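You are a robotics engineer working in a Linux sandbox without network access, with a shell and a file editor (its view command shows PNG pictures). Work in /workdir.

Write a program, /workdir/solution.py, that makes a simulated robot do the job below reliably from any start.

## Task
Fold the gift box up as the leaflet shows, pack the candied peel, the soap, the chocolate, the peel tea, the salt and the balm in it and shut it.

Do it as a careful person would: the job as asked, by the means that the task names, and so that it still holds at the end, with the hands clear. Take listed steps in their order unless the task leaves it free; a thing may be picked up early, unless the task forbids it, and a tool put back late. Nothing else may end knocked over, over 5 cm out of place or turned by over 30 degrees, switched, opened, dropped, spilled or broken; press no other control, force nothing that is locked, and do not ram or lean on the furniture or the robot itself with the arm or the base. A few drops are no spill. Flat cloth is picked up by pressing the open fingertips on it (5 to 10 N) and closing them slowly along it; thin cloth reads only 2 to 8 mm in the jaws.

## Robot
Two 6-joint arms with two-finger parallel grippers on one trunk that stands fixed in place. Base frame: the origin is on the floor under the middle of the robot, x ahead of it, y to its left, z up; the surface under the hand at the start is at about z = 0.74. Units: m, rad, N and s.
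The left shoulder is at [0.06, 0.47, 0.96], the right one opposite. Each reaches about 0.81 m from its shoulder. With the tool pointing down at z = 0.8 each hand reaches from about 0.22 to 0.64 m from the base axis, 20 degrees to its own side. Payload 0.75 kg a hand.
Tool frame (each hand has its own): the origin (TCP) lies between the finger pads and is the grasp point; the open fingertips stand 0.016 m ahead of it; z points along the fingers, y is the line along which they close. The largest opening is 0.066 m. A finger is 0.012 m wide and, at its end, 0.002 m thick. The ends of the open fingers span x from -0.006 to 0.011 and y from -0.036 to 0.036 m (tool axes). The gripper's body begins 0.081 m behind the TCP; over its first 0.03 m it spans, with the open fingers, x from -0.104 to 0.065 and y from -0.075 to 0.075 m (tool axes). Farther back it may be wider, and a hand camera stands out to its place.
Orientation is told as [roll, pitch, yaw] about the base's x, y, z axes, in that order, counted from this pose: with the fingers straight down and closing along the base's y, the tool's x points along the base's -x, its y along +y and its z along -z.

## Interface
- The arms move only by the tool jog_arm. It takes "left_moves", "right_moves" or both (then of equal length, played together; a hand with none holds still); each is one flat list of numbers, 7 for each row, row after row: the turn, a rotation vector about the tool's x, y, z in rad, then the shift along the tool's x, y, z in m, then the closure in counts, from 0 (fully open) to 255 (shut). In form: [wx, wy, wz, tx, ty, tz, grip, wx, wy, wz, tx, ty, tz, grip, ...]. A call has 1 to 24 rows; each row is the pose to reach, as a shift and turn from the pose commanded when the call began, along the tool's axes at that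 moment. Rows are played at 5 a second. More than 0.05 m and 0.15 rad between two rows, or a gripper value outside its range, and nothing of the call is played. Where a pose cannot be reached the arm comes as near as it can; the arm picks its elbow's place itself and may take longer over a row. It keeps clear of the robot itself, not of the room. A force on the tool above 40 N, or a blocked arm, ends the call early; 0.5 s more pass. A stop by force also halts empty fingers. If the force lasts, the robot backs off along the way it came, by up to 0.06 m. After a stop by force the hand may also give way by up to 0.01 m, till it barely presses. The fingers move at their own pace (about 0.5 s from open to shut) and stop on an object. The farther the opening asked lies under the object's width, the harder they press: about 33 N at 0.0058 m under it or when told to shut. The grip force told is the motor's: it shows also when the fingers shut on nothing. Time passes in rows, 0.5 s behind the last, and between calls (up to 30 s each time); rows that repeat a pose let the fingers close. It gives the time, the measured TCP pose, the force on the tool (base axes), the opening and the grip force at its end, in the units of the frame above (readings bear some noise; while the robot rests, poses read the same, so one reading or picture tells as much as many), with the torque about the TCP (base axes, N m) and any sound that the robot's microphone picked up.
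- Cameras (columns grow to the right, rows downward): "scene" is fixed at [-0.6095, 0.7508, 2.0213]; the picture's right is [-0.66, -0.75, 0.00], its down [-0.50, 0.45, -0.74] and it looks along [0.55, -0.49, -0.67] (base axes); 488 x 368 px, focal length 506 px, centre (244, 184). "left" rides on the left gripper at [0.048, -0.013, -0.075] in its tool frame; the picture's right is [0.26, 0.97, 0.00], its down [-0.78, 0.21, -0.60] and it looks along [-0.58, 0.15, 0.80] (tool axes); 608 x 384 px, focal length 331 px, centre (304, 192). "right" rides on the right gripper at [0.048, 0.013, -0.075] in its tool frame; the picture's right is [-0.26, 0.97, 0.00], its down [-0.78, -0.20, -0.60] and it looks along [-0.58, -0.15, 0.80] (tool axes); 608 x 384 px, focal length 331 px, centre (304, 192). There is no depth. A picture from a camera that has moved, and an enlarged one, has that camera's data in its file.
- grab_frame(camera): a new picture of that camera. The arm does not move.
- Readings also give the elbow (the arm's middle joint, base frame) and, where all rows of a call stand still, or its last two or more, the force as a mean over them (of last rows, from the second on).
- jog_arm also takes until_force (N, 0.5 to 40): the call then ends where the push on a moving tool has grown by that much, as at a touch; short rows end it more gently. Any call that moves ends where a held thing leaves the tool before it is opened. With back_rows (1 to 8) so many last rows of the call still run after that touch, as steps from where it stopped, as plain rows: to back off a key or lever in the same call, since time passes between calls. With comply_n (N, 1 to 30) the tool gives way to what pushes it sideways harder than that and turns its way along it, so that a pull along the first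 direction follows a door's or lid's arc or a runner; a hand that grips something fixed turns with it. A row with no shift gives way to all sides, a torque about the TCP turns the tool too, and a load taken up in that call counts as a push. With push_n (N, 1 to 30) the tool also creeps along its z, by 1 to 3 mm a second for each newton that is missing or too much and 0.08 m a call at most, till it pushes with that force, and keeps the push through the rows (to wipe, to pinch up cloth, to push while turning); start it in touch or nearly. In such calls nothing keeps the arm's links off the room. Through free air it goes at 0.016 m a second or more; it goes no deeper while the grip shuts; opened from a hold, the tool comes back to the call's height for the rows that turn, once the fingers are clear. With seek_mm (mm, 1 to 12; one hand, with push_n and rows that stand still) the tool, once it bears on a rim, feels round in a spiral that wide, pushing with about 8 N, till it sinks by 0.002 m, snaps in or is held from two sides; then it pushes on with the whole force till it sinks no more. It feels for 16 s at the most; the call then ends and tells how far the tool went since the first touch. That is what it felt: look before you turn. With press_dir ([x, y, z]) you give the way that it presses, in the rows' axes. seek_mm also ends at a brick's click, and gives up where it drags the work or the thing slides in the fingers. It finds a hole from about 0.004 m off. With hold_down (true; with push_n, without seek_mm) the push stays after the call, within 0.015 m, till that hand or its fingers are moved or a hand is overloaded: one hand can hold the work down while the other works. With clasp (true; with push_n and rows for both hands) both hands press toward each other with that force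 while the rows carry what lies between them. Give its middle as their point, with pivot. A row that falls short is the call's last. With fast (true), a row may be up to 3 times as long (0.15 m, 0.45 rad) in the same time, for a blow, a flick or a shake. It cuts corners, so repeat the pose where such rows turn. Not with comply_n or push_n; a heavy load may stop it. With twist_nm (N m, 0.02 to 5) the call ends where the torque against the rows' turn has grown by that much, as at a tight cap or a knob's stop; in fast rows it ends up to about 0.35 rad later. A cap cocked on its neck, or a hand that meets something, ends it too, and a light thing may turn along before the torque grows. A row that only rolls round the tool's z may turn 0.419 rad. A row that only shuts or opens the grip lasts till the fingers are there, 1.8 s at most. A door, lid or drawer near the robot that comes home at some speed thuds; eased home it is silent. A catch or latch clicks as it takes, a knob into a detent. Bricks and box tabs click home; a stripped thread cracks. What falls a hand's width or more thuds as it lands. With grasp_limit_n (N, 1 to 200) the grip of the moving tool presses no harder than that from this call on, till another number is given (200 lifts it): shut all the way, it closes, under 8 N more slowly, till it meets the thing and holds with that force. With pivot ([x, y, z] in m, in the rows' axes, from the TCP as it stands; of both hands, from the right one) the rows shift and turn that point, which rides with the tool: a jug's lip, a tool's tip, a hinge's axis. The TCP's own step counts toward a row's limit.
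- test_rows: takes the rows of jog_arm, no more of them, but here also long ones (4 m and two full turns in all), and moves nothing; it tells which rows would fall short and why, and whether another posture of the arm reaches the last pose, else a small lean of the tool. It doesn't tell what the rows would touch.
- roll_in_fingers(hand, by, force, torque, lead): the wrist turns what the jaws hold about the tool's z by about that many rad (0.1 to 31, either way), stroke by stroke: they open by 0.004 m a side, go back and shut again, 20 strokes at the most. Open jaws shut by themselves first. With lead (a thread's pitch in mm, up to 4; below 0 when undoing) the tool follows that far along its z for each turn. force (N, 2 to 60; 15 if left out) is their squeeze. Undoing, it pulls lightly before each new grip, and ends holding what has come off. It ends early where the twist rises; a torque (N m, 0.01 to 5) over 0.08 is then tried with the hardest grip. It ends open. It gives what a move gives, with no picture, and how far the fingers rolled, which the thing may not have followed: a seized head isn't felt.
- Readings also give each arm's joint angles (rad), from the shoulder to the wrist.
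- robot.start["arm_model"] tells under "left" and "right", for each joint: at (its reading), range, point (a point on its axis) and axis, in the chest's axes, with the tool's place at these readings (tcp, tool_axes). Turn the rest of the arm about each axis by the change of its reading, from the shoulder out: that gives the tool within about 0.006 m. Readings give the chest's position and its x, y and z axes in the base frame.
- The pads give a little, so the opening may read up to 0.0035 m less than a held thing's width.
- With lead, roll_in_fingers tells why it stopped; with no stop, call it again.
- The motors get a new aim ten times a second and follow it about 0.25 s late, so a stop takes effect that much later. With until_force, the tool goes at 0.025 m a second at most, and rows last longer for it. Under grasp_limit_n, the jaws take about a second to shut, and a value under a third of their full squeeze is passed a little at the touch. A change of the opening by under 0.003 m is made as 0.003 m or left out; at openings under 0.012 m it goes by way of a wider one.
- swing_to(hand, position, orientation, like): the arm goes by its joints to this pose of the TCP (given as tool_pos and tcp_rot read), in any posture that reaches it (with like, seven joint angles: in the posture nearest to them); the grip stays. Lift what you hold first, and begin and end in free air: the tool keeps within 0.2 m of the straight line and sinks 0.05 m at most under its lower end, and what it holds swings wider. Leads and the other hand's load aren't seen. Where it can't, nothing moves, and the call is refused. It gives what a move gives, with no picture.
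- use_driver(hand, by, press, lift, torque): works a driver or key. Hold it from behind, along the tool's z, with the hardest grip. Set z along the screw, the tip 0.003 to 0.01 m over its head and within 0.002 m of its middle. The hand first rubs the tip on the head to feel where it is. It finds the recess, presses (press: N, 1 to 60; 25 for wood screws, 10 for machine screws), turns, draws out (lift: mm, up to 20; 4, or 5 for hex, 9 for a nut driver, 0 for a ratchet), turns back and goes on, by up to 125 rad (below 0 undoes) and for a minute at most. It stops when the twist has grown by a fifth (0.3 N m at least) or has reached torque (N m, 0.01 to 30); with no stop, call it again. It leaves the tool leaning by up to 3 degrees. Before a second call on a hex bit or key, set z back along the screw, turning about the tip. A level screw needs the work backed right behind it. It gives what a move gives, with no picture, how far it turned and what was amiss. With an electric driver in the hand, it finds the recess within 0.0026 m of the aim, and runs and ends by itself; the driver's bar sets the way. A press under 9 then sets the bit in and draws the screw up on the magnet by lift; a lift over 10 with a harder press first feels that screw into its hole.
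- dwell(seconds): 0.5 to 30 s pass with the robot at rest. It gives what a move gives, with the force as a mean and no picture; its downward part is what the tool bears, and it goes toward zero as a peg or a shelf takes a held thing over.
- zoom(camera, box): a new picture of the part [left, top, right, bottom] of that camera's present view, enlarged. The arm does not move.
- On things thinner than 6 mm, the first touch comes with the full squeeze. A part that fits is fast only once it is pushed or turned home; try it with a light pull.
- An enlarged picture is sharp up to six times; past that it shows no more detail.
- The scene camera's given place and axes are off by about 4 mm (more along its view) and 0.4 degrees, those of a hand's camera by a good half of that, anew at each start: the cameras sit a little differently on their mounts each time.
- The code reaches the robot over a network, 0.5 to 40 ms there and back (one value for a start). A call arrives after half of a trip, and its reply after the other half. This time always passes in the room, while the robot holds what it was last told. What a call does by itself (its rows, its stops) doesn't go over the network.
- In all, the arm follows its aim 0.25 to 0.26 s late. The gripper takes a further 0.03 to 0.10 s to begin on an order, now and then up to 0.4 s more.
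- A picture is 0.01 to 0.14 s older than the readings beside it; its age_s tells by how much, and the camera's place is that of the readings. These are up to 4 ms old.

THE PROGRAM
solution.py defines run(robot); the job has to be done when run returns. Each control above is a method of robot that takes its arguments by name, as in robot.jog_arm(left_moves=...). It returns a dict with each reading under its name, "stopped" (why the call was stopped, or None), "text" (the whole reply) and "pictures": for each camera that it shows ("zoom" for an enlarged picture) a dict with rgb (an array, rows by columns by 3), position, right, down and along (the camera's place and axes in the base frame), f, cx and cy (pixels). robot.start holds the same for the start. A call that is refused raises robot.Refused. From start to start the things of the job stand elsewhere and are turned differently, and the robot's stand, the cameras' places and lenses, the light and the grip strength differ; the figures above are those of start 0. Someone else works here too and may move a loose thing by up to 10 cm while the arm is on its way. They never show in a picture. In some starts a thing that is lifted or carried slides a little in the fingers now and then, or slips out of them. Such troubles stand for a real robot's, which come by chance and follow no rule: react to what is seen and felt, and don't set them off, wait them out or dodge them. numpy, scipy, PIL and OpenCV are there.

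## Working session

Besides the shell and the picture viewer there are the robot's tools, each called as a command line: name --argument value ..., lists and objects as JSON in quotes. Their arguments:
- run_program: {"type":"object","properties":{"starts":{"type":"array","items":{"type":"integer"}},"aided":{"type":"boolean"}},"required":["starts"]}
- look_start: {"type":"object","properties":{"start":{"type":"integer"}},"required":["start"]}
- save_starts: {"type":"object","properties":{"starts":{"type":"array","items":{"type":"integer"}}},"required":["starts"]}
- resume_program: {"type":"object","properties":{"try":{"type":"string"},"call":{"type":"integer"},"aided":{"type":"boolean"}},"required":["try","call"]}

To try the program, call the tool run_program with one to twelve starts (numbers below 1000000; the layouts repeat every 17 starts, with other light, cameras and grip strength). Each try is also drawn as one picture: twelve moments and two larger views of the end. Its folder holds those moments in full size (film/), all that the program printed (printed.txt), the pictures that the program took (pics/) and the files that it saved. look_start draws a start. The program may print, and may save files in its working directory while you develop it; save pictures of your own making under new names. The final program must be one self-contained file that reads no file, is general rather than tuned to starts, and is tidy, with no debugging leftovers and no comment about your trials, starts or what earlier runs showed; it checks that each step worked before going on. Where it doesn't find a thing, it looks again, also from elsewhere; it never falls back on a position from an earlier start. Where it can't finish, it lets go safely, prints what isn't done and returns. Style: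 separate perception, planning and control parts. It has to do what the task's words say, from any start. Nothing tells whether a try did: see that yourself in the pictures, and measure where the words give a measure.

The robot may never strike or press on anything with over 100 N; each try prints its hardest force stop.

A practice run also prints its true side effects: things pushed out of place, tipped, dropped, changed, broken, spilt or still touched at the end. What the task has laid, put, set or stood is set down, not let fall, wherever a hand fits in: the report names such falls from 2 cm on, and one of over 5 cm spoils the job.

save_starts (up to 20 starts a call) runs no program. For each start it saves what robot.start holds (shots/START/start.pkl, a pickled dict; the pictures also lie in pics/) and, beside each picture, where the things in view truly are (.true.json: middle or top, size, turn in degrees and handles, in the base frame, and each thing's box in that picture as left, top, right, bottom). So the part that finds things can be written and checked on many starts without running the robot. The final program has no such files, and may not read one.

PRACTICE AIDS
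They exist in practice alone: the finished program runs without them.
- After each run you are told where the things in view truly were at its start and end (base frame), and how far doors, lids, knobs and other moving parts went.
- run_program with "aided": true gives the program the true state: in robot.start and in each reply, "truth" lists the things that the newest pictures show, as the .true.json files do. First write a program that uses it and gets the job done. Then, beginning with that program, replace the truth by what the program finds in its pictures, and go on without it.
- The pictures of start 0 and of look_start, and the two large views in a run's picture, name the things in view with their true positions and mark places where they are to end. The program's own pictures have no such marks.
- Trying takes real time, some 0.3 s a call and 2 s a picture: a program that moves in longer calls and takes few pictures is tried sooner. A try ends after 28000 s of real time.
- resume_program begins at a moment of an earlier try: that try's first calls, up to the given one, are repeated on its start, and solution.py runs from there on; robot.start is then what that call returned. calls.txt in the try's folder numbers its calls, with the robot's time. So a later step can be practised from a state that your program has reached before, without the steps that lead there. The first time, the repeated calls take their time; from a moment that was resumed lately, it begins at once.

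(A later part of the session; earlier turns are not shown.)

```bash
cd /workdir && cat src/e_job.py
```

```text
# ======================================================================
# Planning: the job, step by step
# ======================================================================

EAR_PLACE = vec(0.368, 0.21, 0.0)
FRONT_PLACE = vec(0.355, 0.025, 0.0)
LID_PLACE = vec(0.415, 0.03, 0.0)
PACKING_PLACE = vec(0.36, -0.02, 0.0)
FRONT = ("front wall", "wall top", "inner wall")
TRAY = {"left side": 89, "right side": 89, "left front ear": 90, "right front ear": 90}
ROLL_COURSE = [(0, 55), (8, 80), (13, 105), (25, 120), (60, 120)]
RIDGE_Y, RIDGE_Z = -0.0765, 0.0595
FORMER_X = 0.06
BACKSTOP_Y = HALF_Y + CARD / 2 + 0.0015
SLOTS = {False: [(0.056, -0.024), (-0.056, -0.024), (0.0, 0.034)],
         True: [(0.057, 0.032), (-0.057, 0.032), (0.0, -0.023)]}
SHELF_LOOKOUTS = [(0.38, -0.30), (0.52, -0.28), (0.45, -0.42), (0.60, -0.36), (0.30, -0.40), (0.55, -0.12)]
GRASP_HEIGHT, GRASP_FORCE = 0.007, 4


def in_radians(degrees):
    return {name: rad(angle) for name, angle in degrees.items()}


def past_leaflet(points):
    """How far the points reach into the room ahead that is left to the leaflet."""
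    points = points[points[:, 1] < 0.23]
    return np.max(points[:, 0] - 0.595 - 0.3 * (points[:, 2] - TABLE), initial=-1.0)


class Job(Moves):
    """The leaflet's steps, each tried until it is seen to be done."""

    # ---- the sides and their ears ----

    def fold_sides(self):
        shift = vec(0.335, 0.13 - 0.09 * self.box.place[2], 0) - self.box.point(-HALF_X, 0.04)
        allowed = max(past_leaflet(self.box.corners()), 0)
        shift[0] -= max(past_leaflet(self.box.moved(shift).corners()) - allowed, 0)
        self.slide_to(self.box.moved(shift).place)
        self.fold_flat_panel("left side")
        self.bring_to(FOLDING_PLACE)
        self.fold_flat_panel("right side")

    def square_side(self, name, end=146.5):
        """Presses a side down into the box, farther than a stroke takes it, so that it stays upright."""
        arm, crease = self.arms["left"], Crease(self.box, name, 0.03)

        def on_side(degrees):
            along = leaning(-crease.out, np.interp(degrees, (78, 135), (14, 5)))
            return hand_pose(crease.point(degrees, 0.045, CARD / 2 + 0.002), along, self.box.way(1, 0))

        start, force = shifted(on_side(78), 0.012 * crease.out), 10
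        self.go_over("left", start, 0)
        self.move("left", [start])
        self.move("left", [on_side(a) for a in np.linspace(78, end, 8)], 0.04)
        for _ in range(12):
            self.move("left", [Step(push=-force * UP)] * 3)
            force = np.clip(force + 0.7 * (end - crease.angle_of(apply(arm.tool, TIP))), 0, 34)
            self.note(f"  side {crease.angle_of(apply(arm.tool, TIP)):.1f} next {force:.0f}")
        self.move("left", [Step(arm.tool, push=0)] + [on_side(a) for a in np.linspace(140, 80, 6)] + [start], 0.05)

    def square_sides(self):
        self.bring_to(EAR_PLACE)
        for name in ("left side", "right side"):
            ears = [ear for ear in NAMES if PANELS[ear][0] == name]
            for _ in tries(3, f"the {name} would not stand upright"):
                self.bring_to(EAR_PLACE, 0.03, 12)
                with self.attempt():
                    self.hold_blank(0, -0.11)
                    self.square_side(name)
                    self.box = self.box.folded(in_radians({name: 87} | dict.fromkeys(ears, -12)))
                self.survey("left", 0, 0, [name, *ears])
                self.note(name)
                if self.box.fold(name) > 83:
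                    break

    def hold_blank(self, x, y):
        """The right hand presses there on the part of the blank that still lies flat, unless it does so already."""
        right = self.arms["right"]
        if not right.push.any() or apart(right.tool[:3, 3], self.box.point(x, y)) > 0.04:
            self.park("left")
            self.press("right", x, y, 15, 38)

    def fold_ear(self, name, end=155):
        """Grips an ear, turns it well past square, holds it there and brings it back to where it rests."""
        wall, (x, y), _, _ = PANELS[name]
        across, along = np.sign(x), np.sign(y)

        def states(*degrees):
            return [self.box.folded({wall: rad(89.5), name: rad(a)}) for a in np.linspace(*degrees, 8)]

        there, back = states(max(self.box.fold(name), -22), end), states(end, rest_after(end) - 4)
        grip = self.take("left", name, (across * 0.131, along * 0.119, 0), (-across, 0), there, 20)
        self.move("left", [grip.on(box) for box in there], 0.05)
        self.make_good("left", grip.on(there[-1]))
        self.body.wait(6.0)
        self.note("  turned")
        self.box = self.box.folded({name: back[-1].angles[name]})
        self.move("left", [grip.on(box) for box in back], 0.05)
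        self.let_go("left")

    def fold_ears(self):
        for name, hold in (("left back ear", -0.06), ("right back ear", -0.06), ("right front ear", -0.06),
                           ("left front ear", 0.07)):
            for _ in tries(4, f"the {name} would not fold"):
                self.bring_to(EAR_PLACE, 0.03, 12)
                with self.attempt():
                    self.hold_blank(hold, -0.175)
                    self.fold_ear(name)
                self.survey("left", 0, 0, [name])
                self.note(name)
                if self.box.fold(name) > 83:
                    break
        self.park("right")

    # ---- the front wall ----

    def front(self, wall, top, inner):
        return self.box.folded(in_radians(dict(zip(FRONT, (wall, top, inner)))))

    def raise_front_wall(self):
        """Grips the inner wall and lifts the front wall by it, long enough for its crease to set."""
        wall, inner = self.box.fold("front wall"), self.box.fold("inner wall")
        there = [self.front(a, 0, b) for a, b in np.linspace((wall, inner), (70, 46), 9)]
        back = [self.front(a, 0, b) for a, b in np.linspace((70, 46), (40, 54), 4)]
        grip = self.take("right", "inner wall", (-0.05, -0.185, 0), (0, 1), there, 20)
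        self.move("right", [grip.on(box) for box in there], 0.05)
        self.make_good("right", grip.on(there[-1]))
        self.body.wait(6.0)
        self.note("  raised")
        self.move("right", [grip.on(box) for box in back], 0.05)
        self.box = back[-1]
        self.let_go("right")

    def under_front_wall(self, degrees, force=0, off=0.0):
        """The open right hand with its lower fingertip on the front wall, folded by that angle."""
        crease, inward = Crease(self.box, "front wall", FORMER_X), self.box.way(0, 1)
        tip = crease.point(degrees, 0.053, CARD / 2 + off)
        return Step(hand_pose(tip, leaning(inward, 52), inward, pad_end(-1, OPEN)), OPEN,
                    force * crease.way(degrees + 90))

    def former(self, top, inner):
        """One fingertip on the upright front wall and the other on the inner wall, with its creases so folded."""
        box, inward = self.front(90, top, inner), self.box.way(0, 1)
        tip = Crease(box, "front wall", FORMER_X).point(90, 0.033)
        span = Crease(box, "inner wall", FORMER_X).point(inner, 0.026) - tip
        lean = np.clip(np.degrees(np.arctan2(span @ UP, span @ inward)), -3, 52)
        gap = min(np.linalg.norm(span), OPEN)
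        return Step(hand_pose(tip, leaning(inward, lean), inward, pad_end(-1, gap)), gap,
                    5 * inward - 3 * np.sin(rad(top + inner)) * UP)

    def roll_front_wall(self):
        """One finger stands the front wall up against the ears; the other then draws the inner wall over and down."""
        right, wall = self.arms["right"], self.box.fold("front wall")
        under = self.under_front_wall(wall, off=0.006).tool
        start = shifted(under, -0.05 * under[:3, 2])
        self.body.limit_grip("right", 30)
        self.go_over("right", start, OPEN)
        self.move("right", [start])
        self.make_good("right", start, within=0.002)
        self.move("right", [under], 0.05)
        self.note("  ready")
        self.move("right", [self.under_front_wall(a, f) for a, f in np.linspace((wall, 1), (94, 6), 8)], 0.04)
        self.box = self.box.moved(self.box.way(0, self.box.local(apply(right.tool, pad_end(-1, right.width)))[1]
                                               + HALF_Y + CARD / 2))
        self.note(f"  up {self.box.place * 1000}")
        self.move("right", [self.former(*ROLL_COURSE[0])], 0.03)
        for first, last in zip(ROLL_COURSE, ROLL_COURSE[1:]):
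            self.move("right", [self.former(*state) for state in np.linspace(first, last, 8)], 0.04)
            self.note(f"  formed {np.round(last[:3])}")
        self.move("right", [Step(width=0)] * 8)
        self.body.wait(3.0)
        self.note("  squeezed")
        if not 0.005 < right.width < 0.024:
            raise Missed("the front wall is not between the fingers")
        self.move("right", [Step(right.tool, push=0)], 0.02)
        self.box = self.front(90, 35, 128).folded(in_radians(TRAY))

    def press_tabs_home(self):
        """The left fingers press on the wall's top, beside the right ones that hold it folded, till the tabs click."""
        self.survey("left", -0.03, 0.01, distance=0.3, slope=54)
        self.note("  seen")
        T = hand_pose(self.box.point(-0.078, RIDGE_Y, RIDGE_Z), leaning(self.box.way(0, -1), 30), self.box.way(1, 0))
        self.go_over("left", shifted(T, self.box.way(0, 0.06)), 0, 0.11)
        self.move("left", [shifted(T, 0.012 * UP)])
        self.make_good("left", shifted(T, 0.012 * UP))
        self.move("left", [shifted(self.arms["left"].goal, -0.012 * UP)], 0.02)
        clicks = self.body.clicks
        self.move("left", [Step(push=-force * UP) for force in (5, 10, 15)], 0.02)
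        for _ in range(4):
            for squeeze, force in ((30, 15), (14, 24), (8, 29), (5, 32)):
                self.body.limit_grip("right", squeeze)
                self.move("left", [Step(push=-force * UP)] * 10)
                self.note(f"  squeeze {squeeze} push {force}")
            if self.body.clicks > clicks:
                break
        self.body.wait(4.0)
        self.rise("left")
        self.park("left")
        self.let_go("right", 0.03)
        self.box = self.front(90, 79, 101) if self.body.clicks > clicks else self.front(52, 32, 72)

    def fold_front(self):
        self.fold_flat_panel("inner wall")
        for _ in tries(4, "the front wall would not lock"):
            with self.attempt():
                if not self.arms["left"].push.any():
                    self.park("right")
                    self.slide(FRONT_PLACE)
                    self.survey("right", 0, -0.1, ["inner wall"] if self.box.fold("front wall") < 28 else ())
                    self.note("front held")
                if self.box.fold("front wall") < 28:
                    self.raise_front_wall()
                else:
                    self.roll_front_wall()
                    self.press_tabs_home()
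            self.survey("right", 0, -0.07, ["front wall", "inner wall"])
            self.note("front")
            if self.box.fold("front wall") > 84:
                break
        self.box = self.front(90, 79, 101).folded(in_radians(TRAY))
        self.firm = (*FRONT, *TRAY)
        self.park("right")

    # ---- the back wall and the lid ----

    def crease_lid(self):
        """Creases the lid's wings and its flap while the lid still lies on the table."""
        self.slide_to(LID_PLACE)
        for name in ("left lid wing", "right lid wing", "lid flap"):
            self.fold_flat_panel(name)

    def hold_by_ridge(self):
        """The right fingers press on the front wall's top, well out of the lid's way."""
        T = hand_pose(self.box.point(0, RIDGE_Y, RIDGE_Z), leaning(self.box.way(0, 1), 52), self.box.way(0, 1))
        self.go_over("right", T, 0, 0.14)
        self.move("right", [shifted(T, 0.012 * UP)])
        self.make_good("right", shifted(T, 0.012 * UP))
        self.move("right", [shifted(self.arms["right"].goal, -0.012 * UP), Step(push=-6 * UP), Step(push=-12 * UP)], 0.03)

    def back(self, wall, lid, flap=None):
        return self.box.folded(in_radians({"back wall": wall, "lid": lid} | ({"lid flap": flap} if flap else {})))

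    def from_behind(self, point, lean):
        """The left hand's pose with its shut fingertips at that point, pointing toward the box's front."""
        return hand_pose(point, leaning(self.box.way(0, -1), lean), self.box.way(0, 1, -1))

    def behind_lid(self, wall, lid, radius, lean=72):
        return self.from_behind(Crease(self.back(wall, lid), "lid").point(lid, radius, CARD / 2 + 0.002), lean)

    def lift_lid(self):
        """Lifts the lid by its flap, so that it stays far enough off the table for a finger to get under it."""
        there = [self.back(0.3 * a, 0.7 * a) for a in np.linspace(self.box.fold("back wall", "lid"), 46, 6)]
        back = [self.back(0.3 * a, 0.7 * a) for a in np.linspace(46, 18, 4)]
        grip = self.take("left", "lid flap", (0.0, 0.315, 0), (0, -1), there)
        self.move("left", [grip.on(box) for box in there], 0.08)
        self.make_good("left", grip.on(there[-1]), within=0.003)
        self.body.wait(5.0)
        self.note("  lifted")
        self.move("left", [grip.on(box) for box in back], 0.08)
        self.box = back[-1]
        self.let_go("left")
        self.note("  let go")

    def push_back_wall_up(self):
        """The left fingers get under the lid, work down to its crease and push the back wall upright."""
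        scoop = [self.from_behind(self.box.point(0, y, z), lean) for y, z, lean in
                 ((0.315, 0.012, 45), (0.272, 0.012, 45), (0.258, 0.06, 70), (0.215, 0.07, 75), (0.165, 0.06, 72))]
        self.go_over("left", scoop[0], 0, 0.14)
        self.move("left", scoop, 0.07)
        self.note("  under")
        for wall, lid in ((30, 36), (45, 33), (60, 32), (75, 30), (90, 28)):
            T = self.behind_lid(wall, lid, 0.048)
            self.move("left", [T], 0.05)
            self.make_good("left", T, within=0.003)
            self.note(f"  wall {wall} {lid}")
        self.body.wait(6.0)
        self.note("  held")
        self.move("left", [self.behind_lid(70, 22, 0.048), self.behind_lid(45, 12, 0.055)], 0.08)
        self.box = self.back(48, 12)
        self.leave_lid()

    def leave_lid(self):
        """The left hand comes out from under the lid."""
        out = shifted(self.arms["left"].goal, self.box.way(0, 0.08))
        self.move("left", [out, shifted(out, self.box.way(0, 0.02, 0.08))])

    def raise_back_wall(self):
        self.bring_to(PACKING_PLACE, 0.008, 3)
        for _ in tries(3, "the back wall would not stand up"):
            with self.attempt():
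                self.hold_by_ridge()
                self.lift_lid()
                self.push_back_wall_up()
            self.survey("right", 0, 0.03, ["back wall", "lid"], 0.33)
            self.note("back wall")
            if self.box.fold("back wall") > 30:
                return

    # ---- packing ----

    def look_into_box(self):
        """The gifts that lie in the box."""
        view = self.survey("right", 0, 0, distance=0.33)
        gifts = find_gifts(view, self.box.point(0, 0, CARD / 2), 0.11)
        return {name: gift for name, gift in gifts.items()
                if np.all(abs(self.box.local(gift.foot)[:2]) < (HALF_X - 0.015, HALF_Y - 0.015))}

    def look_for_gifts(self, names):
        """Looks over the table until those gifts have been seen, or all of it has."""
        gifts = {}
        for x, y in SHELF_LOOKOUTS:
            view = self.view_of("right", vec(x, y, TABLE), 0.36)
            seen = find_gifts(view, vec(x, y, TABLE), 0.25)
            gifts |= {name: gift for name, gift in seen.items() if name in names}
            if len(gifts) == len(names):
                break
        return gifts

    def grasp_pose(self, foot, way, lean):
        """The right hand round a gift, leaning toward `way` and closing across it."""
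        return hand_pose(foot + GRASP_HEIGHT * UP, leaning(way, lean), np.cross(UP, way))

    def can_grasp(self, foot, way, lean, others):
        """Whether the arm reaches that grasp, with the hand clear of the leaflet and the other gifts."""
        T = self.grasp_pose(foot, way, lean)
        tips = [apply(T, pad_end(side, OPEN + 0.008)) for side in (1, -1)]
        return (all(self.arms["right"].at_ease(shifted(T, height * UP)) for height in (0, 0.08))
                and past_leaflet(apply(T, np.vstack(hand_hulls(OPEN)))) < max(past_leaflet(foot[None]) + 0.03, 0)
                and all(other.gap_to(tip) > 0.008 for other in others for tip in tips))

    def plain_grasp(self, gift, others):
        """The way and lean of a grasp with which the gift can go into the box, if there is room for one."""
        out = outward("right", gift.foot)
        ways = [turn(rad(a) * UP) @ out for a in range(-120, 121, 30)] if gift.round else [gift.along, -gift.along]
        grasps = [(way, lean) for lean in (12, 18) for way in sorted(ways, key=lambda way: -way @ out)]
        return next((grasp for grasp in grasps if self.can_grasp(gift.foot, *grasp, others)), None)

    def pick(self, gift, way, lean):
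        """Checks from close above where the gift lies, grips it and tells the hand's pose against its foot."""
        arm = self.arms["right"]
        T = self.grasp_pose(gift.foot, way, lean)
        hover = shifted(T, -0.07 * T[:3, 2])
        self.go_over("right", hover, OPEN)
        self.move("right", [hover])
        seen = find_gifts(self.body.look("right"), gift.foot, 0.04).get(gift.name)
        self.note_gift(gift, seen)
        if not seen or apart(seen.foot, gift.foot) > 0.02:
            raise Missed(f"the {gift.name} is no longer where it was")
        if not gift.round:
            way = max((s * a for a in (seen.along, np.cross(UP, seen.along)) for s in (1, -1)), key=lambda a: a @ way)
        T = self.grasp_pose(seen.foot, way, lean)
        self.body.limit_grip("right", GRASP_FORCE)
        self.move("right", [shifted(T, 0.022 * UP)], 0.1)
        self.make_good("right", shifted(T, 0.022 * UP))
        self.move("right", [shifted(arm.goal, -0.022 * UP)], 0.05)
        self.make_good("right", T)
        self.move("right", [Step(width=0)] * 9)
        self.note("  picked")
        if not gift.kind.width - 0.005 < arm.width < gift.kind.length + 0.003:
            raise Missed(f"the {gift.name} is not in the fingers")
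        return apply(arm.tool, TIP)[2] - TABLE

    def set_down(self, foot, way, lean, height, over):
        """Carries the held gift at the height `over`, sets it down and lets it go."""
        arm, width = self.arms["right"], self.arms["right"].width
        T = shifted(self.grasp_pose(foot, way, lean), (height - GRASP_HEIGHT) * UP)
        self.go_over("right", T, None, over)
        if abs(arm.width - width) > 0.004:
            raise Missed("the gift slipped out of the fingers")
        self.move("right", [shifted(T, 0.022 * UP)], 0.08)
        self.make_good("right", shifted(T, 0.022 * UP))
        self.move("right", [shifted(arm.goal, -0.0225 * UP)], 0.04)
        self.make_good("right", shifted(T, -0.0005 * UP), ways=(0, 0, 1))
        self.note("  down")
        self.move("right", [Step(width=min(width + 0.007, OPEN))] * 5)
        self.move("right", [shifted(arm.goal, 0.02 * UP)], 0.05)

    def fetch(self, gift, others):
        """Brings a gift that lies far out or hemmed in to a free spot near by, where a plain grasp takes it."""
        out = outward("right", gift.foot)
        ways = [turn(rad(a) * UP) @ gift.along for a in range(0, 360, 30 if gift.round else 90)]
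        grasps = [(way, lean) for lean in (12, 18, 24, 28, 34, 40, 0) for way in sorted(ways, key=lambda way: -way @ out)]
        spots = [vec(x, y, TABLE) for x in np.arange(0.34, 0.53, 0.03) for y in np.arange(-0.42, -0.2, 0.03)]
        spots = [spot for spot in sorted(spots, key=lambda spot: apart(spot, gift.foot))
                 if apart(spot, gift.foot) > 0.05 and all(apart(spot, other.foot) > 0.08 for other in others)]
        for way, lean in (grasp for grasp in grasps if self.can_grasp(gift.foot, *grasp, others)):
            for spot, R in product(spots, [turn(rad(a) * UP) for a in (0, 40, -40, 80, -80)]):
                there = Gift(gift.name, spot, R @ gift.along)
                if self.can_grasp(spot, R @ way, lean, others) and self.plain_grasp(there, others):
                    self.set_down(spot, R @ way, lean, self.pick(gift, way, lean), 0.06)
                    return there
        raise Failed(f"the {gift.name} is out of reach")

    def pack(self):
        self.park("left")
        loose = {}
        for _ in tries(24, "not all gifts could be packed"):
            packed = self.look_into_box()
            self.note(f"packed {[(n[:4], np.round(self.box.local(g.foot)[:2] * 1000).tolist()) for n, g in packed.items()]}")
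            names = [name for name in GIFTS if name not in packed]
            if not names:
                return
            if names[0] not in loose:
                loose = self.look_for_gifts(names)
            if names[0] not in loose:
                continue
            others, loose = loose, {}
            gift = others.pop(names[0])
            with self.attempt():
                if not self.plain_grasp(gift, others.values()):
                    gift = self.fetch(gift, others.values())
                way, lean = self.plain_grasp(gift, others.values())
                slots = [self.box.point(x, y, CARD / 2) for x, y in SLOTS[gift.round]]
                slot = max(slots, key=lambda slot: min([0.04] + [apart(slot, g.foot) for g in packed.values()]))
                self.set_down(slot, self.box.way(1, 0), lean, self.pick(gift, way, lean), 0.095)
                loose = others

    # ---- shutting ----

    def tilt_lid_over(self, end=62):
        """The left fingers stand the back wall up and push the lid over, till its flap hangs above the front wall."""
        wall, lid = self.box.fold("back wall"), self.box.fold("lid")
        near = shifted(self.behind_lid(wall, lid, 0.052), self.box.way(0, 0.01))
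        far = shifted(near, self.box.way(0, 0.08))
        self.go_over("left", shifted(far, self.box.way(0, 0.02)), 0, 0.17)
        self.move("left", [far, near], 0.1)
        course = np.r_[np.linspace((wall, lid, 0.052), (89, max(lid, 28), 0.052), 5),
                       np.linspace((89, max(lid, 28), 0.052), (89, end, 0.08), 5)[1:]]
        self.move("left", [self.behind_lid(*state) for state in course], 0.05)
        self.note("  tilted")
        self.box = self.back(89, end)

    def leave_ridge(self):
        here = self.arms["right"].tool
        self.move("right", [Step(here, push=0)] + [shifted(here, self.box.way(0, y, z)) for y, z in
                                                   ((-0.004, 0.005), (-0.06, 0.01), (-0.07, 0.12))], 0.08)

    def tucker(self, lid, flap, off=0.0, force=0):
        """The open right hand astride the flap's crease: one fingertip on the lid, the other on the flap."""
        box = self.back(90, lid, flap)
        upper = Crease(box, "lid").point(lid, 0.127)
        span = upper - Crease(box, "lid flap").point(flap, 0.03, CARD / 2 + off)
        gap = min(np.linalg.norm(span), OPEN)
        return Step(hand_pose(upper, np.cross(span, box.way(1, 0)), span, pad_end(1, gap)), gap, box.way(0, force))

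    def on_lid(self, lid):
        """The open right hand with just one fingertip on the lid."""
        point, inward = Crease(self.back(90, lid), "lid").point(lid, 0.127), self.box.way(0, 1)
        return Step(hand_pose(point, leaning(inward, 20), inward, pad_end(1, 0.06)), 0.06, 0)

    def take_over_lid(self):
        """The right hand comes down astride the flap's crease and holds the lid in the left one's stead."""
        lid, flap = self.box.fold("back wall", "lid") - 90, self.box.fold("lid flap")
        steps = [self.tucker(a, flap, 0.006) for a in np.linspace(max(lid - 2, 54), max(lid + 2, 64), 4)]
        over = shifted(steps[0].tool, 0.015 * UP)
        self.go_over("right", over, steps[0].width, 0.17)
        self.move("right", [over])
        self.make_good("right", over, within=0.002)
        self.move("right", steps, 0.05)
        self.note("  on lid")

    def feel_back_wall(self):
        """Learns from the left fingers, which lie against the back wall, how far the box has slid."""
        y = self.box.local(apply(self.arms["left"].tool, TIP))[1]
        self.box = self.box.moved(self.box.way(0, y - BACKSTOP_Y))

    def back_the_box(self):
        """The left fingers leave the lid and stand against the back wall, to take what the flap pushes back."""
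        left, T = self.arms["left"], self.from_behind(self.box.point(0, BACKSTOP_Y, 0.047), 70)
        near = shifted(T, self.box.way(0, 0.03))
        self.move("left", [shifted(left.tool, self.box.way(0, 0.02, 0.01)),
                           shifted(near, self.box.way(0, 0.005, 0.04)), near], 0.08)
        self.make_good("left", near, within=0.002)
        self.note("  behind")
        self.move("left", [shifted(left.goal, self.box.way(0, -0.03))], 0.03)
        self.make_good("left", T, ways=(0, 1, 0), within=0.002)
        self.feel_back_wall()
        self.note("  backstop")

    def tuck_flap(self, peak=106):
        """Bends the flap under and lowers the lid till the flap's edge is behind the front wall."""
        right = self.arms["right"]
        for lid, flap, force in ((65, 80, 1), (66, peak, 2)):
            self.move("right", [self.tucker(lid, flap, force=force)], 0.03)
            self.feel_back_wall()
            step = self.tucker(lid, flap)
            self.make_good("right", step.tool, pad_end(-1, step.width), (0, 1, 1), 0.0015)
            self.note(f"  tuck {lid} {flap}")
        lead = right.goal[:3, 3] - step.tool[:3, 3]
        steps = self.tucker(71, peak), self.tucker(76, peak - 4)
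        self.move("right", [Step(shifted(step.tool, lead), step.width) for step in steps], 0.03)
        self.note("  in")
        self.move("right", [self.on_lid(76)], 0.03)

    def press_lid_home(self):
        left, right, shut = self.arms["left"], self.arms["right"], self.on_lid(91)
        self.move("right", [self.on_lid(84), shut], 0.03)
        self.make_good("right", shut.tool, pad_end(1, shut.width), (0, 0, 1))
        self.body.wait(8.0)
        self.note("  down")
        self.move("left", [shifted(left.tool, self.box.way(0, 0.03, 0.03))], 0.05)
        self.note("  left off")
        self.move("right", [shifted(right.goal, 0.005 * UP), shifted(right.goal, 0.04 * UP)], 0.02)
        self.note("  right off")
        self.box = self.back(88, 93, 87)

    def shut(self):
        for _ in tries(3, "the lid would not stay shut"):
            with self.attempt():
                self.hold_by_ridge()
                self.tilt_lid_over()
                self.leave_ridge()
                self.survey("right", 0, -0.02, ["lid"], 0.36, slope=50)
                self.note("half shut")
                self.take_over_lid()
                self.back_the_box()
                self.tuck_flap()
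                self.press_lid_home()
            self.park("left")
            self.body.wait(5.0)
            self.survey("right", 0, 0, ["back wall", "lid"], 0.32, way=self.box.way(1, 0), slope=58)
            self.note("shut")
            if self.box.fold("back wall", "lid") > 175:
                break
        self.park("right")


STEPS = {"finding the flat box": Job.get_bearings, "folding the sides up": Job.fold_sides,
         "squaring the sides": Job.square_sides, "folding the ears in": Job.fold_ears,
         "folding and locking the front wall": Job.fold_front, "creasing the lid's wings and flap": Job.crease_lid,
         "raising the back wall": Job.raise_back_wall, "packing the gifts": Job.pack, "shutting the lid": Job.shut}


def run(robot):
    job, left = Job(Body(robot)), list(STEPS)
    try:
        while left:
            STEPS[left[0]](job)
            del left[0]
        print("The box is folded, packed and shut.")
    except (Failed, robot.Refused) as why:
        print(f"Stopped because {why}. Not done: {', '.join(left)}.")
        with suppress(Failed, robot.Refused):
            job.stand_off()
```

```bash
cd /workdir && cat src/a_geometry.py
```

```text
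"""Folds the gift box, packs the six gifts in it and shuts it."""

import re
from collections import namedtuple
from contextlib import contextmanager, suppress
from itertools import product

import cv2
import numpy as np
from scipy.optimize import least_squares
from scipy.spatial.transform import Rotation

# ======================================================================
# Geometry
# ======================================================================

UP = np.array([0.0, 0.0, 1.0])
DOWN_POSE = np.diag([-1.0, 1.0, -1.0])
HANDS = ("left", "right")
OTHER = {"left": "right", "right": "left"}
TABLE = 0.74
rad = np.radians


class Failed(Exception):
    """A step that could not be done."""


class Missed(Failed):
    """An attempt that went wrong and may be made again."""


def vec(*values):
    return np.array(values, float)


def unit(v):
    v = np.asarray(v, float)
    return v / np.linalg.norm(v)


def apart(a, b):
    """The level distance between two points."""
    return np.hypot(a[0] - b[0], a[1] - b[1])


def wrap(angle):
    return (angle + np.pi) % (2 * np.pi) - np.pi


def turn(rotvec):
    return cv2.Rodrigues(np.asarray(rotvec, float))[0]


def turn_of(R):
    return Rotation.from_matrix(R).as_rotvec()


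def pose(R=np.eye(3), p=(0, 0, 0)):
    T = np.eye(4)
    T[:3, :3] = R
    T[:3, 3] = p
    return T


def inverse(T):
    return pose(T[:3, :3].T, -T[:3, :3].T @ T[:3, 3])


def apply(T, points):
    return np.asarray(points, float) @ T[:3, :3].T + T[:3, 3]


def twist(x):
    """Pose from a rotation vector and a shift."""
    return pose(turn(x[:3]), x[3:6])


def twist_of(T):
    return np.r_[turn_of(T[:3, :3]), T[:3, 3]]


def blend(A, B, t):
    R = A[:3, :3] @ turn(t * turn_of(A[:3, :3].T @ B[:3, :3]))
    return pose(R, (1 - t) * A[:3, 3] + t * B[:3, 3])


def on_table(x, y, yaw, height=0.0):
    return pose(turn([0, 0, yaw]), [x, y, TABLE + height])


# ======================================================================
# The robot's shape
# ======================================================================

SHOULDER = {"left": vec(0.06, 0.47, 0.96), "right": vec(0.06, -0.47, 0.96)}
MIRROR = {"left": -1.0, "right": 1.0}
UPPER_ARM, FOREARM, WRIST, CRANK = 0.3059, 0.2999, 0.1997, 0.196
Q_LOW = vec(-3.05, -1.81, 0.04, -3.05, -1.83, -3.05)
Q_HIGH = vec(3.05, 1.22, 3.10, 3.05, 2.19, 3.05)
OPEN = 0.066
TIP = vec(0.004, 0.0, 0.016)
FLARE = 0.096
FINGER = np.array([
    (0.0089, 0.0, 0.016), (-0.0007, 0.0, 0.016), (0.0089, 0.002, 0.016), (-0.0007, 0.002, 0.016),
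    (0.0195, 0.005, -0.035), (0.0195, 0.023, -0.035), (0.031, 0.006, -0.050), (0.031, 0.029, -0.050),
    (-0.027, 0.007, -0.058), (-0.027, 0.030, -0.058), (0.033, 0.007, -0.060), (0.033, 0.030, -0.060),
    (0.022, 0.009, -0.081), (0.022, 0.028, -0.081), (-0.022, 0.009, -0.081), (-0.022, 0.028, -0.081)])


def finger_hulls(width):
    """Corner points of the two fingers in the tool frame."""
    return [(FINGER + [0, width / 2, 0]) * [1, side, 1] for side in (1, -1)]


def finger_points(T, width, side=0):
    """Corner points of one finger (side +1 or -1) or of both, with the tool at T."""
    return apply(T, np.vstack([hull for s, hull in zip((1, -1), finger_hulls(width)) if s != -side]))


def pad_end(side, width):
    """The middle of a pad's end in the tool frame; side 0 for the middle between both."""
    return TIP + [0, side * width / 2, 0]


def block(low, high):
    return np.array([[x, y, z] for x in (low[0], high[0]) for y in (low[1], high[1]) for z in (low[2], high[2])])


def hand_hulls(width):
    """Convex parts that cover a hand, in the tool frame."""
    return finger_hulls(width) + [block((-0.035, -0.075, -0.13), (0.035, 0.075, -0.081)),
                                  block((-0.104, -0.025, -0.14), (-0.03, 0.025, -0.081)),
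                                  block((0.03, -0.035, -0.11), (0.068, 0.035, -0.065)),
                                  block((-0.04, -0.045, -0.23), (0.04, 0.045, -0.11))]


def hand_pose(point, along, closing, local=TIP):
    """The tool pose that points `along`, closes as nearly as can be along `closing`, and has `local` at `point`."""
    z = unit(along)
    y = unit(closing - np.dot(closing, z) * z)
    R = np.column_stack([np.cross(y, z), y, z])
    return pose(R, point - R @ local)


def leaning(way, degrees):
    """The direction that leans from straight down toward `way`."""
    return unit(way) * np.sin(rad(degrees)) - UP * np.cos(rad(degrees))


def shifted(T, shift):
    return pose(T[:3, :3], T[:3, 3] + shift)


def finger_pose(point, along, closing, side=0, width=0.0):
    """The pose with the end of one pad (side +1 or -1; 0 for both) over a point and down at its height."""
    T = hand_pose(point, along, closing, pad_end(side, width))
    return shifted(T, UP * (point[2] - finger_points(T, width, side)[:, 2].min()))


def chain(hand, q):
    """Elbow, wrist and tool pose at the joint angles q."""
    s = MIRROR[hand]
    waist = turn([0, 0, s * q[0]])
    elbow = SHOULDER[hand] + waist @ vec(np.sin(q[1] + CRANK), 0, np.cos(q[1] + CRANK)) * UPPER_ARM
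    forearm = waist @ turn([0, q[1] + q[2], 0])
    wrist = elbow + forearm[:, 2] * FOREARM
    R = forearm @ turn([0, 0, s * q[3]]) @ turn([0, q[4], 0]) @ turn([0, 0, s * q[5]])
    return elbow, wrist, pose(R, wrist + WRIST * R[:, 2])


def forward(hand, q):
    return chain(hand, q)[2]


def joint_loads(hand, q, point, force):
    """The torques with which the joints exert that force at that point."""
    s = MIRROR[hand]
    elbow, wrist, tool = chain(hand, q)
    across = turn([0, 0, s * q[0]])[:, 1]
    forearm = unit(wrist - elbow)
    axes = [s * UP, across, across, s * forearm, turn(s * q[3] * forearm) @ across, s * tool[:3, 2]]
    hubs = [SHOULDER[hand], SHOULDER[hand], elbow, wrist, wrist, wrist]
    return np.array([axis @ np.cross(point - hub, force) for axis, hub in zip(axes, hubs)])


def joints_for(hand, T):
    """Joint angles that give the tool pose T, or None where the arm is too short."""
    w = T[:3, 3] - WRIST * T[:3, 2] - SHOULDER[hand]
    azimuth, out = np.arctan2(w[1], w[0]), np.hypot(w[0], w[1])
    cos_bend = (w @ w - UPPER_ARM ** 2 - FOREARM ** 2) / (2 * UPPER_ARM * FOREARM)
    if abs(cos_bend) >= 1:
        return None
    bend = np.arccos(cos_bend)
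    upper = np.arctan2(out, w[2]) - np.arctan2(FOREARM * np.sin(bend), UPPER_ARM + FOREARM * cos_bend)
    M = (turn([0, 0, azimuth]) @ turn([0, upper + bend, 0])).T @ T[:3, :3]
    s = MIRROR[hand]
    return vec(s * azimuth, upper - CRANK, bend + CRANK, s * np.arctan2(M[1, 2], M[0, 2]),
               np.arccos(np.clip(M[2, 2], -1, 1)), s * np.arctan2(M[2, 1], -M[2, 0]))


class ArmErrors:
    """How an arm truly stands, against its readings: joint zeros, foot and camera mount."""

    SPREAD = np.r_[0.03, 0.012, 0.012, 0.06, 0.035, 0.06, [0.006] * 2, [0.005] * 3, [0.004] * 3, [0.003] * 3]

    def __init__(self, hand, values=None):
        self.hand = hand
        self.values = np.zeros(len(self.SPREAD)) if values is None else values
        v = self.values
        self.zeros = v[:6]
        tilt = turn([v[6], v[7], 0])
        self.foot = pose(tilt, SHOULDER[hand] - tilt @ SHOULDER[hand] + v[8:11])
        self.mount_turn = turn(v[11:14])
        self.mount_shift = v[14:17]

    def tool(self, q, read):
        return self.foot @ forward(self.hand, q + self.zeros) @ inverse(forward(self.hand, q)) @ read

    def mount(self, told):
        return pose(self.mount_turn @ told[:3, :3], told[:3, 3] + self.mount_shift)

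    def joints(self, T):
        q = joints_for(self.hand, inverse(self.foot) @ T)
        return None if q is None else q - self.zeros


# ======================================================================
# The box's shape: X across, Y from the front wall to the lid, origin in the floor's middle
# ======================================================================

CARD = 0.0028
HALF_X, HALF_Y, WALL = 0.0965, 0.0815, 0.055
FOLDING_PLACE = vec(0.388, 0.205, 0.0)


def _mirrored(outline):
    return [(-x, y) for x, y in outline[::-1]]


def _flipped(outline):
    return [(x, -y) for x, y in outline[::-1]]


def _both(half):
    return half + _mirrored(half)


_SIDE = [(0.0965, -0.0786), (0.1512, -0.0786), (0.1512, 0.0786), (0.0965, 0.0786)]
_EAR = [(0.0994, 0.0786), (0.1494, 0.0786), (0.1494, 0.118), (0.1394, 0.1378), (0.0994, 0.1378)]
_WING = [(0.0918, 0.1428), (0.101, 0.1444), (0.1102, 0.1504), (0.1206, 0.1612), (0.1302, 0.1756),
         (0.1388, 0.1944), (0.1388, 0.264), (0.0918, 0.2822)]
_INNER = [(0.0358, -0.1956), (0.0375, -0.1988), (0.068, -0.1988), (0.0698, -0.1956), (0.0907, -0.1956),
          (0.0936, -0.1432)]

# name: (parent, a point of the crease, its axis, outline)
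PANELS = {
    "floor": (None, (0, 0), (1, 0), _both([(0.0965, -0.0815), (0.0965, 0.0815)])),
    "right side": ("floor", (0.0965, 0), (0, -1), _SIDE),
    "left side": ("floor", (-0.0965, 0), (0, 1), _mirrored(_SIDE)),
    "right back ear": ("right side", (0.1244, 0.0786), (1, 0), _EAR),
    "left back ear": ("left side", (-0.1244, 0.0786), (1, 0), _mirrored(_EAR)),
    "right front ear": ("right side", (0.1244, -0.0786), (-1, 0), _flipped(_EAR)),
    "left front ear": ("left side", (-0.1244, -0.0786), (-1, 0), _flipped(_mirrored(_EAR))),
    "front wall": ("floor", (0, -0.0815), (-1, 0), _both([(0.0978, -0.1376), (0.0978, -0.0815)])),
    "wall top": ("front wall", (0, -0.1368), (-1, 0), _both([(0.094, -0.1432), (0.094, -0.1376)])),
    "inner wall": ("wall top", (0, -0.1432), (-1, 0), _both(_INNER)),
    "back wall": ("floor", (0, 0.0815), (1, 0), _both([(0.0963, 0.0815), (0.0963, 0.1368)])),
    "lid": ("back wall", (0, 0.1368), (1, 0), _both([(0.0922, 0.1368), (0.0922, 0.289)])),
    "right lid wing": ("lid", (0.0918, 0.2128), (0, -1), _WING),
    "left lid wing": ("lid", (-0.0918, 0.2128), (0, 1), _mirrored(_WING)),
    "lid flap": ("lid", (0, 0.289), (1, 0), _both([(0.087, 0.289), (0.0752, 0.3352)])),
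}
NAMES = list(PANELS)
OUTLINES = {name: np.array([(x, y, 0.0) for x, y in PANELS[name][3]]) for name in NAMES}


class Box:
    """Where the box lies and how far each crease is folded."""

    def __init__(self, place, angles=None):
        self.place = np.array(place, float)
        self.angles = dict.fromkeys(NAMES[1:], 0.0)
        self.angles.update(angles or {})

    @property
    def frame(self):
        return on_table(*self.place, CARD / 2)

    def fold(self, *names):
        """The sum of those creases' folds, in degrees."""
        return np.degrees(sum(self.angles[name] for name in names))

    def folded(self, angles):
        return Box(self.place, {**self.angles, **angles})

    def moved(self, shift):
        return Box(self.place + [*shift[:2], 0], self.angles)

    def local(self, point):
        return apply(inverse(self.frame), point)

    def corners(self):
        return np.vstack([apply(frame, OUTLINES[name]) for name, frame in self.frames().items()])

    def frames(self):
        """For each panel, the pose that takes its points on the flat blank to the room."""
        frames = {"floor": self.frame}
        for name in NAMES[1:]:
            parent, point, axis, _ = PANELS[name]
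            R, h = turn(vec(*axis, 0) * self.angles[name]), vec(*point, 0)
            frames[name] = frames[parent] @ pose(R, h - R @ h)
        return frames

    def point(self, x, y, z=0.0):
        return apply(self.frame, [x, y, z])

    def way(self, x, y, z=0.0):
        return self.frame[:3, :3] @ vec(x, y, z)


class Crease:
    """A crease of the box in the room: `out` runs over its unfolded panel, which folds toward `up`."""

    def __init__(self, box, name, at=0.0):
        parent, point, axis, _ = PANELS[name]
        frame = box.frames()[parent]
        self.hinge = apply(frame, vec(*point, 0) + at * abs(vec(*axis, 0)))
        self.axis, self.up = frame[:3, :3] @ vec(*axis, 0), frame[:3, 2]
        self.out = np.cross(self.up, self.axis)
        self.fold = np.degrees(box.angles[name])

    def way(self, degrees):
        return self.out * np.cos(rad(degrees)) + self.up * np.sin(rad(degrees))

    def point(self, degrees, radius, outside=CARD / 2):
        """A point on the outer face of the panel, folded by that angle."""
        return self.hinge + radius * self.way(degrees) + outside * self.way(degrees - 90)

    def angle_of(self, point):
        """The fold at which the panel's outer face touches that point."""
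        x, y = (point - self.hinge) @ self.out, (point - self.hinge) @ self.up
        return np.degrees(np.arctan2(y, x) + CARD / 2 / np.hypot(x, y)) % 360


def rest_after(degrees):
    """The fold that a crease keeps once it was held at that angle."""
    return 0.62 * (degrees - 8.5)


class Grip:
    """A hold on a panel by its faces: at a point of the flat blank, with the fingers pointing `along` it."""

    def __init__(self, name, point, along, side):
        self.name, self.local = name, hand_pose(vec(*point), vec(*along, 0), side * UP)

    def on(self, box):
        return box.frames()[self.name] @ self.local


# ======================================================================
# The gifts: each has a white label band across its coloured top
# ======================================================================

Kind = namedtuple("Kind", "hue shade length width")
GIFTS = {"candied peel": Kind(28, 0.95, 0.052, 0.042), "soap": Kind(54, 0.95, 0.052, 0.040),
         "chocolate": Kind(12, 0.45, 0.052, 0.042), "peel tea": Kind(145, 0.65, 0.046, 0.046),
         "salt": Kind(215, 0.8, 0.046, 0.046), "balm": Kind(0, 0.9, 0.044, 0.044)}
GIFT_HEIGHT = 0.0177


class Gift(namedtuple("Gift", "name foot along")):
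    """A gift with the middle of its underside and the level direction of its label."""

    @property
    def kind(self):
        return GIFTS[self.name]

    @property
    def round(self):
        return self.kind.length == self.kind.width

    def gap_to(self, point):
        """The level distance from the gift's rim to a point."""
        if self.round:
            return apart(point, self.foot) - self.kind.width / 2
        offset = [(point - self.foot) @ way for way in (self.along, np.cross(UP, self.along))]
        return np.max(np.abs(offset) - vec(self.kind.length, self.kind.width) / 2)
```

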